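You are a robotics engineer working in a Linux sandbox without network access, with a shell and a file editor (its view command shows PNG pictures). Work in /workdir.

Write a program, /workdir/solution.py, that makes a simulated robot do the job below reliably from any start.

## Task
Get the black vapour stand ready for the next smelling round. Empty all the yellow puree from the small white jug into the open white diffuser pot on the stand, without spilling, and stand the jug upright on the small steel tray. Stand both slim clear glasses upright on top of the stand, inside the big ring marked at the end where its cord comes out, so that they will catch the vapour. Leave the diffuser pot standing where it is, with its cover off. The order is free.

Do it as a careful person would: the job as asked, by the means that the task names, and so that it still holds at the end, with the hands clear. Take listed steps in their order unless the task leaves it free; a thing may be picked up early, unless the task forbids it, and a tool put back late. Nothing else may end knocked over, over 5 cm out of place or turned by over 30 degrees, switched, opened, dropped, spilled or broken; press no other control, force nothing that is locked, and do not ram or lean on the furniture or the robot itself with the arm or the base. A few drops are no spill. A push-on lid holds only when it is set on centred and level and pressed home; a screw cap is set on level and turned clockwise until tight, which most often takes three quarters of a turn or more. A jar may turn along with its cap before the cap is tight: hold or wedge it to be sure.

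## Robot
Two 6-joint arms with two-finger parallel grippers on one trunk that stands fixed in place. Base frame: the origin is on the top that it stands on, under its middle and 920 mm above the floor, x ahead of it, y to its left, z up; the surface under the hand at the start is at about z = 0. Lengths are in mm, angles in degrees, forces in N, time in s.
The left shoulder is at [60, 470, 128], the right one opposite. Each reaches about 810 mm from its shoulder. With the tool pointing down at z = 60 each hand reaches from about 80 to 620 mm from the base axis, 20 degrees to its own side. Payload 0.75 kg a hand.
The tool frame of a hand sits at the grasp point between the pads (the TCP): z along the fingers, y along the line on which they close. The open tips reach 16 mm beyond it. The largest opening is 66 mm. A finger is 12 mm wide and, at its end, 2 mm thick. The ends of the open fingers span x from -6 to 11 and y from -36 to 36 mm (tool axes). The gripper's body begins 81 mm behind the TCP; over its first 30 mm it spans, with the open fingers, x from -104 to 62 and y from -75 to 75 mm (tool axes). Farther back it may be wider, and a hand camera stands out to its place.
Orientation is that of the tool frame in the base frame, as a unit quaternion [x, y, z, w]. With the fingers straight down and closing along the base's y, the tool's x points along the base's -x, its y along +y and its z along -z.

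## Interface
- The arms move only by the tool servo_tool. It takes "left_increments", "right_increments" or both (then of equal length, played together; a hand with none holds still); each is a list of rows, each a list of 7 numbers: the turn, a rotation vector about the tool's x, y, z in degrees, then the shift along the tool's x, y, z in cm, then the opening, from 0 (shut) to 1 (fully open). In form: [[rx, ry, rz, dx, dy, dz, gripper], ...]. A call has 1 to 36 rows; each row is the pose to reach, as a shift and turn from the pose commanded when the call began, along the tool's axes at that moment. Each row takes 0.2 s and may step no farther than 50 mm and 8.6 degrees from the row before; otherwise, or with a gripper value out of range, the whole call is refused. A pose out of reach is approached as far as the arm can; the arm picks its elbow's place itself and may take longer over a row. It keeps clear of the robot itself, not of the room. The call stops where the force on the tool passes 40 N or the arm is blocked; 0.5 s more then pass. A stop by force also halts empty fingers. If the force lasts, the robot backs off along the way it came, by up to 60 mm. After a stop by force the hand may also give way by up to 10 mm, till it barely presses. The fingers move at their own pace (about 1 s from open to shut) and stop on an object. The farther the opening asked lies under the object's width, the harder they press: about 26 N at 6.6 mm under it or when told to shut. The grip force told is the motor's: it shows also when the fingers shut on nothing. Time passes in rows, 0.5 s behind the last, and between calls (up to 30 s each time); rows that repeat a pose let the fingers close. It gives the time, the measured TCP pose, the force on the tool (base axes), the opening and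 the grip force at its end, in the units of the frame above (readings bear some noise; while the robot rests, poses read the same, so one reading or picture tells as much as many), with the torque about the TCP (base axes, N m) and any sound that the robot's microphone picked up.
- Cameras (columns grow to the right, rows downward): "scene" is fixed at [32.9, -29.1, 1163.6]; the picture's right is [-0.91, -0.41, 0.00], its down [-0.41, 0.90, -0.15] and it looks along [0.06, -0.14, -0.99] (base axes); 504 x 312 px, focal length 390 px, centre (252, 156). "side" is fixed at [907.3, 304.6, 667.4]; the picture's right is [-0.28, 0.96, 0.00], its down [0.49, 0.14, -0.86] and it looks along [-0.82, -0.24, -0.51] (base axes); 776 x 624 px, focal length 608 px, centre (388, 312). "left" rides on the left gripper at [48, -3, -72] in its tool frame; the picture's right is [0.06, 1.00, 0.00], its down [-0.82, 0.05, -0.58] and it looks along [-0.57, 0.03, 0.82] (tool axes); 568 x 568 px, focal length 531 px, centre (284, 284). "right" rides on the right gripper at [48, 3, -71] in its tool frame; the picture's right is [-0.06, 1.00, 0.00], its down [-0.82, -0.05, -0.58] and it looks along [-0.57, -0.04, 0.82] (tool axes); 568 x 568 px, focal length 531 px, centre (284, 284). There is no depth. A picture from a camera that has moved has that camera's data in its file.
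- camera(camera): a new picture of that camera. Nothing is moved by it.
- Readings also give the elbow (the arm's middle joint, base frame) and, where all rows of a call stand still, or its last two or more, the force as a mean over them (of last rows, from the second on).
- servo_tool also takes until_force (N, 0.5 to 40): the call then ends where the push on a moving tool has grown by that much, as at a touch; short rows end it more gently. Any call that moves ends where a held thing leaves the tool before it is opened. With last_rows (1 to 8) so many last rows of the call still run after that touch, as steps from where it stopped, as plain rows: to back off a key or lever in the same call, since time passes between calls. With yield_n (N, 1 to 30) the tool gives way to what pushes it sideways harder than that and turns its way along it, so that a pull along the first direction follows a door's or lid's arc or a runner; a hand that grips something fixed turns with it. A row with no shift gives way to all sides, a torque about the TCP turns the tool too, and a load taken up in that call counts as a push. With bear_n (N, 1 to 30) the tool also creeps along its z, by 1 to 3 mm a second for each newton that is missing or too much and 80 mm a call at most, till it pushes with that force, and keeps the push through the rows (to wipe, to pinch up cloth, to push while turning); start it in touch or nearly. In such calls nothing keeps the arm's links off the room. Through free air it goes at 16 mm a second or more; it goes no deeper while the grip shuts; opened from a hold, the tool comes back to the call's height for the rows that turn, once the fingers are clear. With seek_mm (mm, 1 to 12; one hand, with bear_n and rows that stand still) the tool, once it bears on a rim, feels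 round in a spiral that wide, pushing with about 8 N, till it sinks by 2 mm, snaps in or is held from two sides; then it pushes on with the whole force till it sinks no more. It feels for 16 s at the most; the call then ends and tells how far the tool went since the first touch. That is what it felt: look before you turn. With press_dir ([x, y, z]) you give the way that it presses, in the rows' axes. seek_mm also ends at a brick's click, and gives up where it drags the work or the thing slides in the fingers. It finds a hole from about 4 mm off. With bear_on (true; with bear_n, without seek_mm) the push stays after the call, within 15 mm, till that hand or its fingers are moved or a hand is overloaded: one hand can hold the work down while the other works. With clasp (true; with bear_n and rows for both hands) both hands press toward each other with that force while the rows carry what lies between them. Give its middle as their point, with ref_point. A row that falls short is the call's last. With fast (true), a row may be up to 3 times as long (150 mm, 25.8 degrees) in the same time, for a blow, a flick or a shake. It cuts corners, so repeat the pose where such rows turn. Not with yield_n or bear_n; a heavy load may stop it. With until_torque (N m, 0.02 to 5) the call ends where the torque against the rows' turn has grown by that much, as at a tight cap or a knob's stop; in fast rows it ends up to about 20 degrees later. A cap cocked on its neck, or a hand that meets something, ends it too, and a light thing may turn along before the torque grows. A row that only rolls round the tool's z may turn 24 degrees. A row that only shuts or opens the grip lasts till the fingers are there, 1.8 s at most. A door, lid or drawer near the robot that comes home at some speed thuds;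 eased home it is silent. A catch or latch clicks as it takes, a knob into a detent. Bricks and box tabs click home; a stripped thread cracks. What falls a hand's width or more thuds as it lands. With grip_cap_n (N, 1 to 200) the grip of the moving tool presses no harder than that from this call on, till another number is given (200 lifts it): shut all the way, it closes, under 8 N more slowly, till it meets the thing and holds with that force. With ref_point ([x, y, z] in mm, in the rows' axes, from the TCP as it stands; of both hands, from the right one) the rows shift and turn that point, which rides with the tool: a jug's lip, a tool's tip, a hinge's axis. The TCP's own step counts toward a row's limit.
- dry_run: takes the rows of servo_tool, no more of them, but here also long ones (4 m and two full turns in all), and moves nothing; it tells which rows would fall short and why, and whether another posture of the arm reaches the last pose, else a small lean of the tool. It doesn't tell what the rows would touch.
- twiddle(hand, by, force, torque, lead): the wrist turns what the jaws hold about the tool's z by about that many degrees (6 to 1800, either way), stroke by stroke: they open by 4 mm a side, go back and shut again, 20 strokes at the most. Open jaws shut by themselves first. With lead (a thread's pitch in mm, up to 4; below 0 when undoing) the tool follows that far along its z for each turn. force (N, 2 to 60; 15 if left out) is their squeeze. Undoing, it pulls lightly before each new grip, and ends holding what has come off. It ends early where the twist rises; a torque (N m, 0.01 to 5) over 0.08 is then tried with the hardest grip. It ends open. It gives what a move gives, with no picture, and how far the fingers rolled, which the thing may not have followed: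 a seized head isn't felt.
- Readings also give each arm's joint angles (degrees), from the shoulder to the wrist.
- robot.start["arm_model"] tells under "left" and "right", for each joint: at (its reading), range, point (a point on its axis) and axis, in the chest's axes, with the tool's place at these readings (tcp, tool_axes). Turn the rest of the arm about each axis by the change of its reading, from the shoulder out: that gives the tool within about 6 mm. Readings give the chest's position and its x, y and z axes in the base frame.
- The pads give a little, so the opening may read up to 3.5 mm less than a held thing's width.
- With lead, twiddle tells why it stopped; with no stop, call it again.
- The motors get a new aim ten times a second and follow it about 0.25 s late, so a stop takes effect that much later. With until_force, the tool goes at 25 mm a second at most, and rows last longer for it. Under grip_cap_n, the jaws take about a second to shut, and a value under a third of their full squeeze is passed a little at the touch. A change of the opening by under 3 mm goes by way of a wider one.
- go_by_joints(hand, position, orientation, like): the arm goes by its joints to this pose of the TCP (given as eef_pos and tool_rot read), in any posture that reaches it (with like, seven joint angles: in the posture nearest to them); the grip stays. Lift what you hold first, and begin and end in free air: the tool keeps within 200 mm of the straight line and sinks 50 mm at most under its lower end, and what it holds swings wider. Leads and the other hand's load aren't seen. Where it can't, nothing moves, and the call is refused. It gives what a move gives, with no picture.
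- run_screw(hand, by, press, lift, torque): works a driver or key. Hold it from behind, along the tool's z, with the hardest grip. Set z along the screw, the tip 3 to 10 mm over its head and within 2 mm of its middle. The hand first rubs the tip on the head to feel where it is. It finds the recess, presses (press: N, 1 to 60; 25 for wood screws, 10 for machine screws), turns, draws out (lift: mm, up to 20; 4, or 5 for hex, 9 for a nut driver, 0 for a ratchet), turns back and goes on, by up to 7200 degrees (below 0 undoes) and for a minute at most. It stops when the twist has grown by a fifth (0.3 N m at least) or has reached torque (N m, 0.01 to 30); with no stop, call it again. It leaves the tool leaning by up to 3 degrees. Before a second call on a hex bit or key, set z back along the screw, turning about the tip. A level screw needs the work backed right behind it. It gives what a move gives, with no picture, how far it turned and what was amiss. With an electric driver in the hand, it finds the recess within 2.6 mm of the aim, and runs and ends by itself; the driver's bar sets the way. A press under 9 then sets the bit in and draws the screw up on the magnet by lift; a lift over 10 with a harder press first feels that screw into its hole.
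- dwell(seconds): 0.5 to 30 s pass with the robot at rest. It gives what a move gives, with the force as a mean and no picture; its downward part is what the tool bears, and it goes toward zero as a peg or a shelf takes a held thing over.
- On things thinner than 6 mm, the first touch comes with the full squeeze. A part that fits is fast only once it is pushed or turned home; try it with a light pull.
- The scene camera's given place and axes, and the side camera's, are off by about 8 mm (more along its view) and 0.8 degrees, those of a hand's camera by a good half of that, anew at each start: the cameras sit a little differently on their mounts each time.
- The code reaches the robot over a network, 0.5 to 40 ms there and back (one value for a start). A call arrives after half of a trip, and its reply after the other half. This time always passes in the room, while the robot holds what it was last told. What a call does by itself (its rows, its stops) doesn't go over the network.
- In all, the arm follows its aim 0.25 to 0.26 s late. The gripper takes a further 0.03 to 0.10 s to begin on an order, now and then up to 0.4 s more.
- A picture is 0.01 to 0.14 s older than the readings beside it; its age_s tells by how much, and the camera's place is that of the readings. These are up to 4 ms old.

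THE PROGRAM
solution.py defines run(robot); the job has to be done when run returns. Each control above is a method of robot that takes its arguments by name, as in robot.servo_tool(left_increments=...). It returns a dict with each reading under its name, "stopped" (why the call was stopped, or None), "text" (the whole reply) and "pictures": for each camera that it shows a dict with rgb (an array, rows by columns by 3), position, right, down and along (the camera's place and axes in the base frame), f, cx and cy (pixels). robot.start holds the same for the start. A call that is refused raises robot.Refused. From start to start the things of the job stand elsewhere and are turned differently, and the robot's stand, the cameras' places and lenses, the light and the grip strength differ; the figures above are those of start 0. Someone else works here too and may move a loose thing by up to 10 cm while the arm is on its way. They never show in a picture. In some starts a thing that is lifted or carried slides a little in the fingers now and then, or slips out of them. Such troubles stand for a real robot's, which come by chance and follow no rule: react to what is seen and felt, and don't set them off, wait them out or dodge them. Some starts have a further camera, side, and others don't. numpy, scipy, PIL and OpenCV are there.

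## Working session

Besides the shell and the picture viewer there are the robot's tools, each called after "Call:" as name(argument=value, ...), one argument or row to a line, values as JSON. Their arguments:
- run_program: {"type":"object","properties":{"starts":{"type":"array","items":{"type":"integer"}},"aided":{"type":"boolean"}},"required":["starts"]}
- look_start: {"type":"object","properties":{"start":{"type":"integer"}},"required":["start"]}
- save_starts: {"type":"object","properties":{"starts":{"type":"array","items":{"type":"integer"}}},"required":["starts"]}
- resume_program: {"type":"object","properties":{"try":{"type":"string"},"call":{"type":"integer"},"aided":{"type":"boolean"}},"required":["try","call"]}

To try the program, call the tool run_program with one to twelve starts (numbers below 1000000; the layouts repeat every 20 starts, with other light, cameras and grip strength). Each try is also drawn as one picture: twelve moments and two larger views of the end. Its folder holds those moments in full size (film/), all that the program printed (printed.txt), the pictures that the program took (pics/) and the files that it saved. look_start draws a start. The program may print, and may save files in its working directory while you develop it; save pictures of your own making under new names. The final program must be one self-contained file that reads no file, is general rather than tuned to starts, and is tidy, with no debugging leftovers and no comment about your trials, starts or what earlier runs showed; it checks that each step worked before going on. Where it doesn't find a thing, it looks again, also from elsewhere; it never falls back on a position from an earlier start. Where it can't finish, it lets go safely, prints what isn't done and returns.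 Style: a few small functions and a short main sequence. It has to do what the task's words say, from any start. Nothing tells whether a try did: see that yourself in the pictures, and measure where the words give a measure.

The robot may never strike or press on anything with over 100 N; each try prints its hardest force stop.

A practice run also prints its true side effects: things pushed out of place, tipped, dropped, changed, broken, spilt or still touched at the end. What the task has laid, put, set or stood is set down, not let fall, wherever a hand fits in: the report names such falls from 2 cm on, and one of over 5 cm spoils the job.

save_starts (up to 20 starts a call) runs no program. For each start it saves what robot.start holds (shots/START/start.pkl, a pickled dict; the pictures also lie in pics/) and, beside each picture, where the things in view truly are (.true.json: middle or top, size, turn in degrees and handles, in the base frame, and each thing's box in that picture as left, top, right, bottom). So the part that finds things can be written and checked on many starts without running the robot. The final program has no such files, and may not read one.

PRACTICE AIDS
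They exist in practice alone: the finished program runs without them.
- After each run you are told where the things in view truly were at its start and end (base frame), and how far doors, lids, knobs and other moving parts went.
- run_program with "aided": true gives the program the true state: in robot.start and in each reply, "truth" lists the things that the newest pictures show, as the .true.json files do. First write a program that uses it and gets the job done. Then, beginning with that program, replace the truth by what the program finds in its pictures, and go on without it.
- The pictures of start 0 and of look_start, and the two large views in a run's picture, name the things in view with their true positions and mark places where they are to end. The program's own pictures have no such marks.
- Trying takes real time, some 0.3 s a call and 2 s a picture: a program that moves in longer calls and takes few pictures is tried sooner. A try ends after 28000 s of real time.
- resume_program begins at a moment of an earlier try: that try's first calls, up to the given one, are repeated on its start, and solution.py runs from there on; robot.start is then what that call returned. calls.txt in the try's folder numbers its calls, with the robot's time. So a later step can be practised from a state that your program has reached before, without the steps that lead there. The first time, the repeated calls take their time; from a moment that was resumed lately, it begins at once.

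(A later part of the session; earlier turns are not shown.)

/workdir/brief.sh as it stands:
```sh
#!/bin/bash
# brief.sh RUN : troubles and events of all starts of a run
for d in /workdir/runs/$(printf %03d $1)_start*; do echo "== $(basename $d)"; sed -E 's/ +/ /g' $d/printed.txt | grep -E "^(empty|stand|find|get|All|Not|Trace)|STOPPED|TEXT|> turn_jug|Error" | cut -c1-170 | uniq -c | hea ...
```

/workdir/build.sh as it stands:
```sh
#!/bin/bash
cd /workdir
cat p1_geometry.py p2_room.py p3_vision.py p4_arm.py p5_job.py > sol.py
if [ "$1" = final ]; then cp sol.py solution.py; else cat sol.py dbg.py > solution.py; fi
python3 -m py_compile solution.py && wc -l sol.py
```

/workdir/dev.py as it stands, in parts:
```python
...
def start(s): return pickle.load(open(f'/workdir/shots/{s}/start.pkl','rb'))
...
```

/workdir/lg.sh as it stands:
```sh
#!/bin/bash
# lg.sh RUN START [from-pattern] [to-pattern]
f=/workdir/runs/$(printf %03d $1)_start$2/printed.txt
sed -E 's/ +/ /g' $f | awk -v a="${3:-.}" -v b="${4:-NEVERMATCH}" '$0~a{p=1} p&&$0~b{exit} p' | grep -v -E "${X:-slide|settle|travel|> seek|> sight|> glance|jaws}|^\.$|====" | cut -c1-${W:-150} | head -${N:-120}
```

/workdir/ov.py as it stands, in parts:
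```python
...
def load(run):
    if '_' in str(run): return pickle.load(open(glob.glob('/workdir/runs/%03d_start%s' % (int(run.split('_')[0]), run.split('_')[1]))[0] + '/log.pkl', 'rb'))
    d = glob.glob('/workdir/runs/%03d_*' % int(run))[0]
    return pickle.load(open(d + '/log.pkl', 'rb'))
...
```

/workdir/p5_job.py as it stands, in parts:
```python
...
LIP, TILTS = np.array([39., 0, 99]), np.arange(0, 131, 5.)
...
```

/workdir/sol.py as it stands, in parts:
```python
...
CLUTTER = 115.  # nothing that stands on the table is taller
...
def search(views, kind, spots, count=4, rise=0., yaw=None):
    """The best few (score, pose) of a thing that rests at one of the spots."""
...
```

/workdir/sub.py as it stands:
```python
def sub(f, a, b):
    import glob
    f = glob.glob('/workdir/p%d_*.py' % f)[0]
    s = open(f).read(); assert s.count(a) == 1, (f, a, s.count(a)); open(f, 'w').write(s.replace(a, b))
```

Call:
run_program(
  starts=[12,15,16,17,18,19],
  aided=true,
)

```text
start 12: the program ran to its end; ended at 294 s after 254 calls; force stops 0; side effects: none; picture: runs/016_start12/film.png
truly, at the start (base frame, mm): milk jug middle [99.0, -167.0, 50.0], turned 73.0 degrees; mist diffuser middle [244.0, 140.0, 114.0], turned -37.0 degrees; catch tray top [253.0, -181.0, 4.0], turned 176.0 degrees; aroma glass middle [67.0, 86.0, 49.0], turned -72.0 degrees; second vapour ring top [296.0, 123.0, 75.0], turned -90.0 degrees; aroma glass middle [137.0, 297.0, 49.0], turned 103.0 degrees; black photo camera middle [275.0, -468.0, 56.0], turned -165.0 degrees; diffuser cover middle [480.0, 430.0, 52.0], turned -90.0 degrees; first mist switch middle [187.0, 330.0, 30.0], turned to -0.0 degrees (shut 0.0, open 50.0); black vapour stand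 middle [296.0, 230.0, 43.0], turned -90.0 degrees; water test tube middle [591.0, 459.0, 54.0], turned -92.0 degrees; pear juice test tube middle [592.0, 487.0, 54.0], turned -92.0 degrees; water test tube middle [590.0, 432.0, 54.0], turned -92.0 degrees; water test tube middle [606.0, -451.0, 54.0], turned -91.0 degrees; pencil middle [280.0, 725.0, 4.0], turned -2.0 degrees; water test tube middle [607.0, -424.0, 54.0], turned -91.0 degrees
truly, at the end (base frame, mm): milk jug middle [268.0, -174.0, 54.0], turned 31.0 degrees; mist diffuser middle [244.0, 140.0, 114.0], turned -37.0 degrees; catch tray top [253.0, -181.0, 4.0], turned 176.0 degrees; aroma glass middle [294.0, 72.0, 124.0], turned -61.0 degrees; second vapour ring top [296.0, 123.0, 75.0], turned -90.0 degrees; aroma glass middle [328.0, 159.0, 124.0], turned 153.0 degrees; black photo camera middle [275.0, -468.0, 56.0], turned -165.0 degrees; diffuser cover middle [480.0, 430.0, 52.0], turned -90.0 degrees; first mist switch middle [187.0, 330.0, 30.0], turned to -0.0 degrees (shut 0.0, open 50.0); black vapour stand middle [296.0, 230.0, 43.0], turned -90.0 degrees; water test tube middle [591.0, 459.0, 54.0], turned -92.0 degrees; water test tube middle [590.0, 432.0, 54.0], turned -92.0 degrees; pear juice test tube middle [592.0, 487.0, 54.0], turned -92.0 degrees; water test tube middle [606.0, -451.0, 54.0], turned -91.0 degrees; water test tube middle [607.0, -424.0, 54.0], turned -91.0 degrees; black vapour stand cord middle [456.0, -386.0, -48.0]
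truly, parts that move: first mist switch turns from 0 (shut) to 50 (open) degrees: -0 at the start, -0 to -0 on the way, -0 at the end; second mist switch turns from 0 (shut) to 50 (open) degrees: -0 at the start, -0 to -0 on the way, -0 at the end
                                                                                                 
                                                                                                                                                                                                       
                                                                                                                                                                                                       
                                                                                                                                                                                                       
                                                                                                                                                                                                       
                                                                                                                                                                                                       
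                                                                                                                                                                                                       
                                                                                                                                                                                                       
                                                                                                                                                                                                       
                                                                                                                                                                                                       
                                                                                                                                                                                                       
                                                                                                                                                                                                       
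                                                                                                                                                                                                       
.

start 15: the program ran to its end; ended at 347 s after 294 calls; force stops 0; side effects: none; picture: runs/016_start15/film.png
truly, at the start (base frame, mm): milk jug middle [3.0, -153.0, 50.0], turned -62.0 degrees; mist diffuser middle [345.0, 43.0, 114.0], turned -177.0 degrees; catch tray top [256.0, -237.0, 4.0], turned -87.0 degrees; aroma glass middle [143.0, 108.0, 49.0], turned 22.0 degrees; second vapour ring top [296.0, 23.0, 75.0], turned -90.0 degrees; aroma glass middle [91.0, 226.0, 49.0], turned -127.0 degrees; black photo camera middle [275.0, -568.0, 56.0], turned -165.0 degrees; diffuser cover middle [480.0, 330.0, 52.0], turned -90.0 degrees; pencil middle [280.0, 625.0, 4.0], turned -2.0 degrees; first mist switch middle [187.0, 230.0, 30.0], turned to -0.0 degrees (shut 0.0, open 50.0); grinder catch tray middle [256.0, -237.0, 7.0], turned -87.0 degrees; black tasting cup middle [585.0, 506.0, 50.0], turned -90.0 degrees; black vapour stand cord middle [456.0, -486.0, -48.0]; pear juice test tube middle [592.0, 387.0, 54.0], turned -92.0 degrees; pear juice test tube middle [607.0, -496.0, 54.0], turned -91.0 degrees; water test tube middle [607.0, -524.0, 54.0], turned -91.0 degrees
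truly, at the end (base frame, mm): milk jug middle [250.0, -250.0, 54.0], turned -94.0 degrees; mist diffuser middle [345.0, 43.0, 114.0], turned -177.0 degrees; catch tray top [256.0, -237.0, 4.0], turned -87.0 degrees; aroma glass middle [256.0, -21.0, 124.0], turned -29.0 degrees; second vapour ring top [296.0, 23.0, 75.0], turned -90.0 degrees; aroma glass middle [265.0, 64.0, 124.0], turned -56.0 degrees; black photo camera middle [275.0, -568.0, 56.0], turned -165.0 degrees; diffuser cover middle [480.0, 330.0, 52.0], turned -90.0 degrees; pencil middle [280.0, 625.0, 4.0], turned -2.0 degrees; black tasting cup middle [585.0, 506.0, 50.0], turned -90.0 degrees; first mist switch middle [187.0, 230.0, 30.0], turned to -0.0 degrees (shut 0.0, open 50.0); grinder catch tray middle [256.0, -237.0, 7.0], turned -87.0 degrees; pear juice test tube middle [592.0, 387.0, 54.0], turned -92.0 degrees; black vapour stand cord middle [456.0, -486.0, -48.0]; water test tube middle [591.0, 359.0, 54.0], turned -92.0 degrees; pear juice test tube middle [607.0, -496.0, 54.0], turned -91.0 degrees
truly, parts that move: first mist switch turns from 0 (shut) to 50 (open) degrees: -0 at the start, -0 to -0 on the way, -0 at the end; second mist switch turns from 0 (shut) to 50 (open) degrees: -0 at the start, -0 to -0 on the way, -0 at the end
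                                                                                                 
                                                                                                                                                                                                       
                                                                                                                                                                                                       
                                                                                                                                                                                                       
                                                                                                                                                                                                       
                                                                                                                                                                                                       
                                                                                                                                                                                                       
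                                                                                                                                                                                                       
                                                                                                                                                                                                       
                                                                                                                                                                                                       
                                                                                                                                                                                                       
                                                                                                                                                                                                       
                                                                                                                                                                                                       
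.

start 16: the program ran to its end; ended at 314 s after 262 calls; force stops 0; side effects: none; picture: runs/016_start16/film.png
truly, at the start (base frame, mm): milk jug middle [111.0, -120.0, 50.0], turned 14.0 degrees; mist diffuser middle [327.0, 182.0, 114.0], turned -27.0 degrees; catch tray top [260.0, -110.0, 4.0], turned -90.0 degrees; aroma glass middle [80.0, 84.0, 49.0], turned 53.0 degrees; second vapour ring top [296.0, 123.0, 75.0], turned -90.0 degrees; aroma glass middle [129.0, 240.0, 49.0], turned 16.0 degrees; black photo camera middle [275.0, -468.0, 56.0], turned -165.0 degrees; diffuser cover middle [480.0, 430.0, 52.0], turned -90.0 degrees; first mist switch middle [187.0, 330.0, 30.0], turned to -0.0 degrees (shut 0.0, open 50.0); black vapour stand middle [296.0, 230.0, 43.0], turned -90.0 degrees; water test tube middle [591.0, 459.0, 54.0], turned -92.0 degrees; water test tube middle [590.0, 432.0, 54.0], turned -92.0 degrees; pear juice test tube middle [592.0, 487.0, 54.0], turned -92.0 degrees; water test tube middle [606.0, -451.0, 54.0], turned -91.0 degrees; water test tube middle [607.0, -424.0, 54.0], turned -91.0 degrees; black vapour stand cord middle [456.0, -386.0, -48.0]
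truly, at the end (base frame, mm): milk jug middle [268.0, -131.0, 54.0], turned -63.0 degrees; mist diffuser middle [323.0, 183.0, 114.0], turned -30.0 degrees; catch tray top [260.0, -110.0, 4.0], turned -90.0 degrees; aroma glass middle [250.0, 99.0, 124.0], turned 64.0 degrees; second vapour ring top [296.0, 123.0, 75.0], turned -90.0 degrees; aroma glass middle [335.0, 101.0, 124.0], turned -14.0 degrees; black photo camera middle [275.0, -468.0, 56.0], turned -165.0 degrees; diffuser cover middle [480.0, 430.0, 52.0], turned -90.0 degrees; first mist switch middle [187.0, 330.0, 30.0], turned to -0.0 degrees (shut 0.0, open 50.0); black vapour stand middle [296.0, 230.0, 43.0], turned -90.0 degrees; water test tube middle [591.0, 459.0, 54.0], turned -92.0 degrees; pear juice test tube middle [592.0, 487.0, 54.0], turned -92.0 degrees; water test tube middle [590.0, 432.0, 54.0], turned -92.0 degrees; water test tube middle [606.0, -451.0, 54.0], turned -91.0 degrees; water test tube middle [607.0, -424.0, 54.0], turned -91.0 degrees; black vapour stand cord middle [456.0, -386.0, -48.0]
truly, parts that move: first mist switch turns from 0 (shut) to 50 (open) degrees: -0 at the start, -0 to -0 on the way, -0 at the end; second mist switch turns from 0 (shut) to 50 (open) degrees: -0 at the start, -0 to -0 on the way, -0 at the end
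                                                                                                 
                                                                                                                                                                                                       
                                                                                                                                                                                                       
                                                                                                                                                                                                       
                                                                                                                                                                                                       
                                                                                                                                                                                                       
                                                                                                                                                                                                       
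                                                                                                                                                                                                       
                                                                                                                                                                                                       
                                                                                                                                                                                                       
                                                                                                                                                                                                       
                                                                                                                                                                                                       
                                                                                                                                                                                                       
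.

start 17: the program ran to its end; ended at 371 s after 313 calls; force stops 0; side effects: none; picture: runs/016_start17/film.png
truly, at the start (base frame, mm): milk jug middle [111.0, -137.0, 50.0], turned -159.0 degrees; mist diffuser middle [328.0, 116.0, 114.0], turned -159.0 degrees; catch tray top [268.0, -73.0, 4.0], turned 1.0 degrees; aroma glass middle [80.0, 62.0, 49.0], turned 130.0 degrees; second vapour ring top [296.0, 123.0, 75.0], turned -90.0 degrees; aroma glass middle [118.0, 255.0, 49.0], turned 80.0 degrees; black photo camera middle [275.0, -468.0, 56.0], turned -165.0 degrees; diffuser cover middle [480.0, 430.0, 52.0], turned -90.0 degrees; black vapour stand middle [296.0, 230.0, 43.0], turned -90.0 degrees; water test tube middle [591.0, 459.0, 54.0], turned -92.0 degrees; pear juice test tube middle [592.0, 487.0, 54.0], turned -92.0 degrees; water test tube middle [590.0, 432.0, 54.0], turned -92.0 degrees; water test tube middle [606.0, -451.0, 54.0], turned -91.0 degrees; pencil middle [280.0, 725.0, 4.0], turned -2.0 degrees; water test tube middle [607.0, -424.0, 54.0], turned -91.0 degrees; black vapour stand cord middle [456.0, -386.0, -48.0]
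truly, at the end (base frame, mm): milk jug middle [252.0, -79.0, 54.0], turned -149.0 degrees; mist diffuser middle [328.0, 116.0, 114.0], turned -159.0 degrees; aroma glass middle [246.0, 116.0, 124.0], turned 176.0 degrees; aroma glass middle [292.0, 196.0, 124.0], turned 72.0 degrees; black photo camera middle [275.0, -468.0, 56.0], turned -165.0 degrees; diffuser cover middle [480.0, 430.0, 52.0], turned -90.0 degrees; black vapour stand middle [296.0, 230.0, 43.0], turned -90.0 degrees; water test tube middle [591.0, 459.0, 54.0], turned -92.0 degrees; water test tube middle [590.0, 432.0, 54.0], turned -92.0 degrees; pear juice test tube middle [592.0, 487.0, 54.0], turned -92.0 degrees; water test tube middle [606.0, -451.0, 54.0], turned -91.0 degrees; water test tube middle [607.0, -424.0, 54.0], turned -91.0 degrees; black vapour stand cord middle [456.0, -386.0, -48.0]; pear juice test tube middle [607.0, -396.0, 54.0], turned -91.0 degrees; pencil middle [280.0, 725.0, 4.0], turned -2.0 degrees; lime syrup test tube middle [614.0, 458.0, 54.0], turned -92.0 degrees
truly, parts that move: second mist switch turns from 0 (shut) to 50 (open) degrees: -0 at the start, -0 to -0 on the way, -0 at the end; first mist switch turns from 0 (shut) to 50 (open) degrees: -0 at the start, -0 to -0 on the way, -0 at the end
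                                                                                                 
                                                                                                                                                                                                       
                                                                                                                                                                                                       
                                                                                                                                                                                                       
                                                                                                                                                                                                       
                                                                                                                                                                                                       
                                                                                                                                                                                                       
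                                                                                                                                                                                                       
                                                                                                                                                                                                       
                                                                                                                                                                                                       
                                                                                                                                                                                                       
                                                                                                                                                                                                       
                                                                                                                                                                                                       
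.

start 18: the program ran to its end; ended at 318 s after 267 calls; force stops 0; side effects: none; picture: runs/016_start18/film.png
truly, at the start (base frame, mm): milk jug middle [94.0, -136.0, 50.0], turned -144.0 degrees; mist diffuser middle [295.0, 40.0, 114.0], turned 125.0 degrees; catch tray top [260.0, -261.0, 4.0], turned -5.0 degrees; aroma glass middle [141.0, 12.0, 49.0], turned -61.0 degrees; second vapour ring top [296.0, 73.0, 75.0], turned -90.0 degrees; aroma glass middle [37.0, 188.0, 49.0], turned 13.0 degrees; black photo camera middle [275.0, -518.0, 56.0], turned -165.0 degrees; diffuser cover middle [480.0, 380.0, 52.0], turned -90.0 degrees; pencil middle [280.0, 675.0, 4.0], turned -2.0 degrees; grinder catch tray middle [260.0, -261.0, 7.0], turned -5.0 degrees; pear juice test tube middle [592.0, 437.0, 54.0], turned -92.0 degrees; water test tube middle [591.0, 409.0, 54.0], turned -92.0 degrees; water test tube middle [590.0, 382.0, 54.0], turned -92.0 degrees; black vapour stand middle [296.0, 180.0, 43.0], turned -90.0 degrees; black vapour stand cord middle [456.0, -436.0, -48.0]; water test tube middle [607.0, -474.0, 54.0], turned -91.0 degrees
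truly, at the end (base frame, mm): milk jug middle [254.0, -247.0, 54.0], turned 109.0 degrees; mist diffuser middle [295.0, 40.0, 114.0], turned 125.0 degrees; catch tray top [260.0, -261.0, 4.0], turned -5.0 degrees; aroma glass middle [312.0, 125.0, 124.0], turned -10.0 degrees; second vapour ring top [296.0, 73.0, 75.0], turned -90.0 degrees; aroma glass middle [226.0, 86.0, 124.0], turned 83.0 degrees; black photo camera middle [275.0, -518.0, 56.0], turned -165.0 degrees; diffuser cover middle [480.0, 380.0, 52.0], turned -90.0 degrees; grinder catch tray middle [260.0, -261.0, 7.0], turned -5.0 degrees; pear juice test tube middle [592.0, 437.0, 54.0], turned -92.0 degrees; water test tube middle [591.0, 409.0, 54.0], turned -92.0 degrees; black vapour stand cord middle [456.0, -436.0, -48.0]; water test tube middle [590.0, 382.0, 54.0], turned -92.0 degrees; black vapour stand middle [296.0, 180.0, 43.0], turned -90.0 degrees; black tasting cup middle [585.0, 556.0, 50.0], turned -90.0 degrees; water test tube middle [607.0, -474.0, 54.0], turned -91.0 degrees
truly, parts that move: second mist switch turns from 0 (shut) to 50 (open) degrees: -0 at the start, -0 to -0 on the way, -0 at the end; first mist switch turns from 0 (shut) to 50 (open) degrees: -0 at the start, -0 to -0 on the way, -0 at the end
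                                                                                                 
                                                                                                                                                                                                       
                                                                                                                                                                                                       
                                                                                                                                                                                                       
                                                                                                                                                                                                       
                                                                                                                                                                                                       
                                                                                                                                                                                                       
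                                                                                                                                                                                                       
                                                                                                                                                                                                       
                                                                                                                                                                                                       
                                                                                                                                                                                                       
                                                                                                                                                                                                       
                                                                                                                                                                                                       
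.

start 19: the program ran to its end; ended at 309 s after 258 calls; force stops 0; side effects: none; picture: runs/016_start19/film.png
truly, at the start (base frame, mm): milk jug middle [109.0, -228.0, 50.0], turned 89.0 degrees; mist diffuser middle [283.0, 101.0, 114.0], turned 143.0 degrees; catch tray top [253.0, -260.0, 4.0], turned -26.0 degrees; aroma glass middle [97.0, -33.0, 49.0], turned -160.0 degrees; second vapour ring top [296.0, 23.0, 75.0], turned -90.0 degrees; aroma glass middle [85.0, 55.0, 49.0], turned -50.0 degrees; diffuser cover middle [480.0, 330.0, 52.0], turned -90.0 degrees; pencil middle [280.0, 625.0, 4.0], turned -2.0 degrees; first mist switch middle [187.0, 230.0, 30.0], turned to -0.0 degrees (shut 0.0, open 50.0); black tasting cup middle [585.0, 506.0, 50.0], turned -90.0 degrees; grinder catch tray middle [253.0, -260.0, 7.0], turned -26.0 degrees; pear juice test tube middle [592.0, 387.0, 54.0], turned -92.0 degrees; water test tube middle [591.0, 359.0, 54.0], turned -92.0 degrees; water test tube middle [590.0, 332.0, 54.0], turned -92.0 degrees; cherry juice test tube middle [615.0, 386.0, 54.0], turned -92.0 degrees; lime syrup test tube middle [614.0, 358.0, 54.0], turned -92.0 degrees
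truly, at the end (base frame, mm): milk jug middle [242.0, -244.0, 54.0], turned 108.0 degrees; mist diffuser middle [283.0, 101.0, 114.0], turned 143.0 degrees; catch tray top [253.0, -260.0, 4.0], turned -26.0 degrees; aroma glass middle [249.0, -32.0, 124.0], turned -172.0 degrees; second vapour ring top [296.0, 23.0, 75.0], turned -90.0 degrees; aroma glass middle [244.0, 32.0, 124.0], turned -20.0 degrees; black photo camera middle [275.0, -568.0, 56.0], turned -165.0 degrees; diffuser cover middle [480.0, 330.0, 52.0], turned -90.0 degrees; pencil middle [280.0, 625.0, 4.0], turned -2.0 degrees; grinder catch tray middle [253.0, -260.0, 7.0], turned -26.0 degrees; black vapour stand cord middle [456.0, -486.0, -48.0]; first mist switch middle [187.0, 230.0, 30.0], turned to -0.0 degrees (shut 0.0, open 50.0); pear juice test tube middle [607.0, -496.0, 54.0], turned -91.0 degrees; black tasting cup middle [585.0, 506.0, 50.0], turned -90.0 degrees; water test tube middle [607.0, -524.0, 54.0], turned -91.0 degrees; pear juice test tube middle [592.0, 387.0, 54.0], turned -92.0 degrees
truly, parts that move: first mist switch turns from 0 (shut) to 50 (open) degrees: -0 at the start, -0 to -0 on the way, -0 at the end; second mist switch turns from 0 (shut) to 50 (open) degrees: -0 at the start, -0 to -0 on the way, -0 at the end
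                                                                                                 
                                                                                                                                                                                                       
                                                                                                                                                                                                       
                                                                                                                                                                                                       
                                                                                                                                                                                                       
                                                                                                                                                                                                       
                                                                                                                                                                                                       
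                                                                                                                                                                                                       
                                                                                                                                                                                                       
                                                                                                                                                                                                       
                                                                                                                                                                                                       
                                                                                                                                                                                                       
                                                                                                                                                                                                       
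.
```

```bash
cd /workdir && ./brief.sh 16
```

```text
== 016_start12
      1 All done.
== 016_start15
      1 All done.
== 016_start16
      1  173 361 #142 TEXT go_by_joints was refused: it found no way there; nothing moved [62.984103950504306, -3.9578333580135947, 0.0, 111.74941737329324, 58.10157922786438, -1
      1 All done.
== 016_start17
      1  239 473 #199 STOPPED stopped in row 8 (left hand): the held thing left the tool; the commanded pose is now the measured one | [1.6, -4.5, 4.7] [-0.1, -1.1, -1.4]
      1 stand the first glass in the ring: the left arm was stopped: stopped in row 8 (left hand): the held thing left the tool; the commanded pose is now the measured one
      1  262 505 #217 STOPPED stopped in row 8 (left hand): the held thing left the tool; the commanded pose is now the measured one | [-0.7, -3.4, 6.2] [-0.1, -0.1, -0.9]
      1 stand the first glass in the ring: the left arm was stopped: stopped in row 8 (left hand): the held thing left the tool; the commanded pose is now the measured one
      1 All done.
== 016_start18
      1 All done.
== 016_start19
      1 All done.
```

```bash
cd /workdir && W=170 N=50 X="> seek|> sight|> glance|jaws|search|refine|TRUTH aroma" ./lg.sh 16 16 "> pour" "> set_down"; echo; W=130 N=40 X="> seek|> sight|> glance|settle|refine|search|go_along" ./lg.sh 16 17 "> move_glass" "> put"
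```

```text
 129 241 #101 > pour right
 135 252 #105 go_along travel right 4 [ 54.5 33.6 60.5 16.3 18.2 -11.5] at [451.9 107.8 228.7]
 135 253 #106 TRUTH milk jug (406.0, 131.0, 215.0) -28.0 5
 135 256 #108 feel grip [-68.3 -1.5 65.6] thing (389.2 133.0 162.2 y152 t5.4)
 135 259 #109 TRUTH milk jug (407.0, 131.0, 215.0) -28.0 5
 138 263 #112 slide to [452.1 109.6 249.6] err [ 1.8 1.2 -24.1] F [14.4, 14.1, 0.2] w 9.3
 139 264 #113 slide to [452.1 109.6 249.6] err [ 0.8 2.6 -23.2] F [16.5, 18.9, -3.0] w 9.3
 140 266 #114 slide to [452.1 109.6 249.6] err [ 0.9 1.3 -19.3] F [8.8, 11.1, -8.4] w 9.3
 141 267 #115 slide to [452.1 109.6 249.6] err [ 1.3 -0.5 -11.8] F [5.1, 6.0, -8.7] w 9.3
 142 268 #116 slide to [452.1 109.6 249.6] err [ 0.6 0.6 -4.6] F [-0.6, 1.7, -11.7] w 9.3
 142 268 #116 settle err [-4. 0.7 -2.2 -0.2 -0.3 -0.3] bias [-4.7 -4.1 50.3 4.3 -1.9 -0.1]
 143 270 #117 settle err [-1.8 -1.8 -3.4 0.2 -0.2 -0.6] bias [-4.7 -4.1 50.3 4.3 -1.9 -0.1]
 144 273 #119 TRUTH milk jug (408.0, 139.0, 230.0) -31.0 44
 144 276 #121 TRUTH milk jug (409.0, 139.0, 230.0) -31.0 44
 144 277 #121 feel grip [-67.9 0.7 66.6] thing (429.2 127.4 179.7 y152 t43.3)
 147 280 #122 slide to [429.9 119.9 265.6] err [-1.4 0.6 -1.9] F [10.7, 22.3, -6.9] w 9.0
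 147 280 #122 settle err [-0.6 -2.4 0.3 -1.3 0.2 0.5] bias [-6.3 -8. 43.9 3.9 -3. -0.9]
 148 283 #124 TRUTH milk jug (396.0, 138.0, 230.0) -38.0 61
 148 287 #126 feel grip [-67.8 5.5 66.9] thing (435.1 124.5 189.9 y149 t62.3)
 150 293 #127 slide to [408.1 126.9 269.6] err [-3.3 -5.5 5.7] F [-3.5, -12.4, -6.9] w 9.0
 151 296 #128 slide to [408.1 126.9 269.6] err [-3.6 -3.5 7.6] F [-7.1, -13.8, -3.9] w 9.1
 152 299 #129 slide to [408.1 126.9 269.6] err [-1.1 -2.4 9.5] F [-7.3, -15.3, -1.1] w 9.1
 152 301 #130 slide to [408.1 126.9 269.6] err [ 0.7 -0.9 4.9] F [-6.5, -14.8, -1.9] w 9.1
 153 303 #131 slide to [408.1 126.9 269.6] err [ 0.8 -0.7 3.9] F [-4.0, -10.4, -1.7] w 9.1
 153 303 #131 settle err [ 1.5 3.7 0.3 -0.4 0.2 -0.2] bias [-0.1 -1.1 16.8 1.6 -0.7 0.1]
 154 307 #132 settle err [ 1.3 4.7 -0.9 -0.1 0.4 -0.9] bias [-0.1 -1.1 16.8 1.6 -0.7 0.1]
 155 311 #133 settle err [-1.4 -1.3 0.2 0.5 0.1 -0.7] bias [-0.1 -1.1 16.8 1.6 -0.7 0.1]
 156 316 #134 settle err [-1.4 -2.8 -0.8 0.5 0.2 -0.8] bias [-0.1 -1.1 16.8 1.6 -0.7 0.1]
 158 323 #135 settle err [ 0.8 -2.4 0.7 0.4 0. -0.7] bias [-0.1 -1.1 16.8 1.6 -0.7 0.1]
 159 328 #136 settle err [-0.2 -0.8 -0.3 0.4 0.3 -1.1] bias [-0.1 -1.1 16.8 1.6 -0.7 0.1]
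 160 331 #137 settle err [-0.8 -1.4 -0.6 0.2 0.3 -0.9] bias [-0.1 -1.1 16.8 1.6 -0.7 0.1]
 160 334 #138 settle err [ 0.6 -2. -0.4 0.3 0.4 -0.9] bias [-0.1 -1.1 16.8 1.6 -0.7 0.1]
 173 357 #141 TRUTH milk jug (405.0, 137.0, 221.0) -36.0 10
 173 358 #142 TRUTH milk jug (405.0, 137.0, 222.0) -36.0 10
 173 359 #142 > put right arr36
 173 361 #142 TEXT go_by_joints was refused: it found no way there; nothing moved [62.984103950504306, -3.9578333580135947, 0.0, 111.74941737329324, 58.10157922786438, -1
 183 376 #144 go_along travel right 2 [ 64.8 -23.1 137.1 90.8 -26.7 -72. ] at [ 301.8 -165.9 219.4]
 183 377 #145 TRUTH milk jug (272.0, -126.0, 205.0) -56.0 9
 183 377 #145 TRUTH mist diffuser (323.0, 183.0, 114.0) -30.0 0
 183 379 #146 TRUTH milk jug (272.0, -126.0, 205.0) -56.0 10
 183 381 #147 feel grip [-67.4 5.4 65.2] thing (256.8 -115.0 154.5 y128 t8.8)
 186 384 #148 go_along travel right 2 [ 73.8 -20.2 140.3 80. -44.9 -55.4] at [ 290.8 -175.3 227.6]
 186 385 #149 TRUTH milk jug (268.0, -131.0, 213.0) -64.0 2
 186 388 #151 feel grip [-68. 4.3 65.3] thing (259.6 -114.3 162.6 y120 t0.9)

 219 446 #181 > move_glass first glass arr486 arr486
 219 447 #181 > grasp left first glass (79.7 64.2 0.0 y0 t0.0) (3.0 0.0 72.0 y180 t180.0) [86.8 9.1 83.7 -0. 87.2 86.8]
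 224 452 #184 jaws w 66.1 f 0.2
 225 454 #185 slide to [ 82.7 64.2 152. ] err [-0.7 -0.4 -5.6] F [0.8, -6.4, 3.7] w 66.1
 226 455 #186 slide to [ 82.7 64.2 152. ] err [-0.4 0. -8.2] F [2.4, -13.7, 2.9] w 66.1
 226 456 #187 slide to [ 82.7 64.2 152. ] err [-0.3 0.3 -6.2] F [0.1, -11.5, -2.1] w 66.1
 227 457 #188 slide to [ 82.7 64.2 152. ] err [-0. 0.9 -4.5] F [-0.6, -4.9, -5.2] w 66.1
 228 458 #189 slide to [ 82.7 64.2 152. ] err [ 1.1 0.9 -0.9] F [0.3, -1.0, -6.7] w 66.1
 230 460 #191 slide to [ 83.2 63.8 107. ] err [-0. -0.6 16.7] F [0.1, -2.7, 5.5] w 66.1
 231 462 #192 slide to [ 83.2 63.8 107. ] err [0.4 0.6 4.6] F [-0.9, 3.2, 2.3] w 66.1
 231 463 #193 slide to [ 83.2 63.8 107. ] err [ 0.7 2.2 -0.6] F [0.0, 10.8, -2.2] w 66.1
 233 466 #195 slide to [83.1 63.4 72. ] err [ 0.4 -0.3 3.2] F [-0.9, -1.4, 5.7] w 66.1
 234 467 #196 slide to [83.1 63.4 72. ] err [0.5 0.3 0.1] F [0.2, -2.0, 5.9] w 66.1
 235 469 #197 jaws w 35.4 f 33.1
 235 469 #197 > lift left
 237 471 #198 slide to [ 83.4 63.8 101.3] err [ -0. 4. -18.5] F [0.4, -0.3, -8.3] w 35.4
 239 473 #199 STOPPED stopped in row 8 (left hand): the held thing left the tool; the commanded pose is now the measured one | [1.
 239 473 #199 ! lift the left arm was stopped: stopped in row 8 (left hand): the held thing left the tool; the commanded pose is n
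 239 473 #199 ! move_glass the left arm was stopped: stopped in row 8 (left hand): the held thing left the tool; the commanded pos
stand the first glass in the ring: the left arm was stopped: stopped in row 8 (left hand): the held thing left the tool; the comma
 239 473 #199 > let_go left
 241 475 #200 jaws w 66.0 f 0.0
 243 478 #201 slide to [ 84. 61.5 244.4] err [ 0.9 1.7 -6.3] F [-0.5, 11.3, -7.6] w 66.0
 244 479 #202 slide to [ 84. 61.5 244.4] err [ 1. 1.8 -6. ] F [-0.7, 11.8, -7.6] w 66.0
 245 480 #203 jaws w 66.0 f 0.0
 245 480 #203 > find first glass
 246 483 #205 TRUTH aroma glass (81.0, 64.0, 49.0) 138.0 0
 246 483 #205 > move_glass first glass arr486 arr486
 246 484 #205 > grasp left first glass (80.3 66.3 0.0 y-100 t0.0) (3.0 0.0 72.0 y180 t180.0) [ 87.2 9.3 83.5 0. 87.2 -12.8]
 252 490 #209 jaws w 66.0 f 0.2
 253 492 #210 slide to [ 79.7 63.4 152. ] err [-0.2 0.3 -2.5] F [-0.7, -4.2, 6.0] w 66.0
 255 495 #212 slide to [ 79.9 62.1 107. ] err [-0.1 0.3 -0.5] F [-0.3, -2.8, 6.6] w 66.0
 257 498 #214 slide to [79.9 61.6 72. ] err [-0.3 0.3 -0.9] F [-0.4, -2.7, 5.4] w 66.0
 258 500 #215 jaws w 35.6 f 33.1
 258 500 #215 > lift left
 260 502 #216 slide to [79.6 62.6 99.2] err [ 0.5 4.6 -19.2] F [-0.1, 1.2, -9.6] w 35.6
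 262 505 #217 STOPPED stopped in row 8 (left hand): the held thing left the tool; the commanded pose is now the measured one | [-0
 262 505 #217 ! lift the left arm was stopped: stopped in row 8 (left hand): the held thing left the tool; the commanded pose is n
 262 505 #217 ! move_glass the left arm was stopped: stopped in row 8 (left hand): the held thing left the tool; the commanded pos
stand the first glass in the ring: the left arm was stopped: stopped in row 8 (left hand): the held thing left the tool; the comma
```

```bash
cd /workdir && python3 - <<'EOF'
from sub import sub
sub(5, "(130, 60, 27, 22)", "(150, 62, 27, 22)")
sub(5, "np.interp(TILTS, (0, 70, 100, 140), (36, 12, 8, 0))", "np.interp(TILTS, (0, 45, 70, 100, 140), (52, 22, 12, 8, 0))")
sub(4, "floor=CLUTTER, sag=12)", "floor=CLUTTER, sag=16)")
import pickle
print([n for n in range(40) if 'side' not in pickle.load(open(f'/workdir/shots/{n}/start.pkl','rb'))['pictures']])
EOF
./build.sh; (OMP_NUM_THREADS=1 python3 fake.py 'range(0,20,2)' > ji.txt 2>&1 &) ; OMP_NUM_THREADS=1 python3 fake.py 'range(1,20,2)' | cut -c1-60; sleep 8; cut -c1-60 ji.txt; grep -E "TROUBLE|LIMIT" ji.txt
```

```text
[]
1286 sol.py
1 | r jug p16 c26 put r373 t0 | l fir p90 c24 put r50 t0 | l
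3 | r jug p90 c71 | r jug p16 c26 put r281 t0 | l fir p90 c2
5 | r jug p23 c36 put r303 t0 | l fir p90 c29 put r50 t0 | l
7 | l jug p90 c35 | l jug p30 c22 put r300 t0 | l fir p90 c4
9 | r jug p90 c54 | r jug p16 c26 put r289 t0 | r fir p75 c2
11 | r jug p16 c26 put r262 t0 | l fir p90 c21 put r50 t0 | 
13 | r jug p90 c30 | r jug p23 c27 put r348 t0 | r fir p90 c
15 | r jug p16 c26 put r272 t0 | l fir p90 c17 put r50 t0 | 
17 | r jug p30 c45 put r210 t0 | l fir p90 c23 put r50 t0 | 
19 | r jug p16 c26 put r295 t0 | r fir p90 c28 put r62 t0 | 
0 | r jug p90 c71 | r jug p23 c23 put r234 t0 | r fir p90 c2
2 | r jug p23 c36 put r261 t0 | l fir p90 c29 put r50 t0 | l
4 | r jug p16 c23 put r236 t0 | l fir p90 c8 put r50 t0 | l 
6 | r jug p38 c18 put r246 t0 | r fir p90 c22 put r72 t0 | l
8 | r jug p90 c71 | r jug p23 c36 put r258 t0 | l fir p90 c3
10 | r jug p90 c62 | r jug p16 c26 put r246 t0 | l fir p90 c
12 | r jug p30 c33 put r315 t0 | l fir p90 c23 put r50 t0 | 
14 | r jug p16 c26 put r269 t0 | l fir p90 c22 put r50 t0 | 
16 | r jug p23 c29 put r246 t0 | l fir p90 c23 put r50 t0 | 
18 | r jug p23 c36 put r343 t0 | l fir p90 c29 put r50 t0 | 
```

```bash
cd /workdir && cat > moved.py <<'EOF'
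import glob, re, sys
for f in sorted(glob.glob('/workdir/runs/*/printed.txt')):
    if int(f.split('/')[3][:3]) < int(sys.argv[1]): continue
    seen, grasped, ev = {}, set(), []
    for l in open(f):
        m = re.search(r'> grasp \w+ (?:\w+ )?(jug|glass)', l)
        if m: grasped.add(m.group(1))
        m = re.search(r'^ *(\d+).*TRUTH (\w+) (\w+) \(([-\d.]+), ([-\d.]+), ([-\d.]+)\)', l)
        if m and m.group(3) not in grasped:
            p = tuple(map(float, m.groups()[3:])); k = m.group(3); s = seen.setdefault(k, [])
            if all(max(abs(a - b) for a, b in zip(p, o)) > 1.5 for o in s):
                s.append(p)
                if len(s) > (2 if k == 'glass' else 1): ev.append((m.group(1), k, s[0], p))
    if ev: print(f.split('/')[3], ev[:3])
EOF
python3 moved.py 1
cat > build.sh <<'EOF'
#!/bin/bash
cd /workdir
cat p1_geometry.py p2_room.py p3_vision.py p4_arm.py p5_job.py > sol.py
if [ "$1" = final ]; then cp sol.py solution.py; else cat sol.py dbg.py > solution.py; fi
if [ "$1" = noside ]; then cat >> solution.py <<'EOT'
_run2 = run
def run(robot):
    robot.start['pictures'].pop('side', None); _run2(robot)
EOT
fi
if [ -n "$2" ]; then cat $2 >> solution.py; fi
python3 -m py_compile solution.py && wc -l sol.py
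EOF
sed -i "s/print((' ' \* 199 + '\\\\n') \* 13 + '.')/print('=' * 2600)/" dbg.py; grep -c "'=' \* 2600" dbg.py; ./build.sh noside
```

```text
016_start16 [('183', 'diffuser', (327.0, 182.0, 114.0), (323.0, 183.0, 114.0))]
1
1286 sol.py
```

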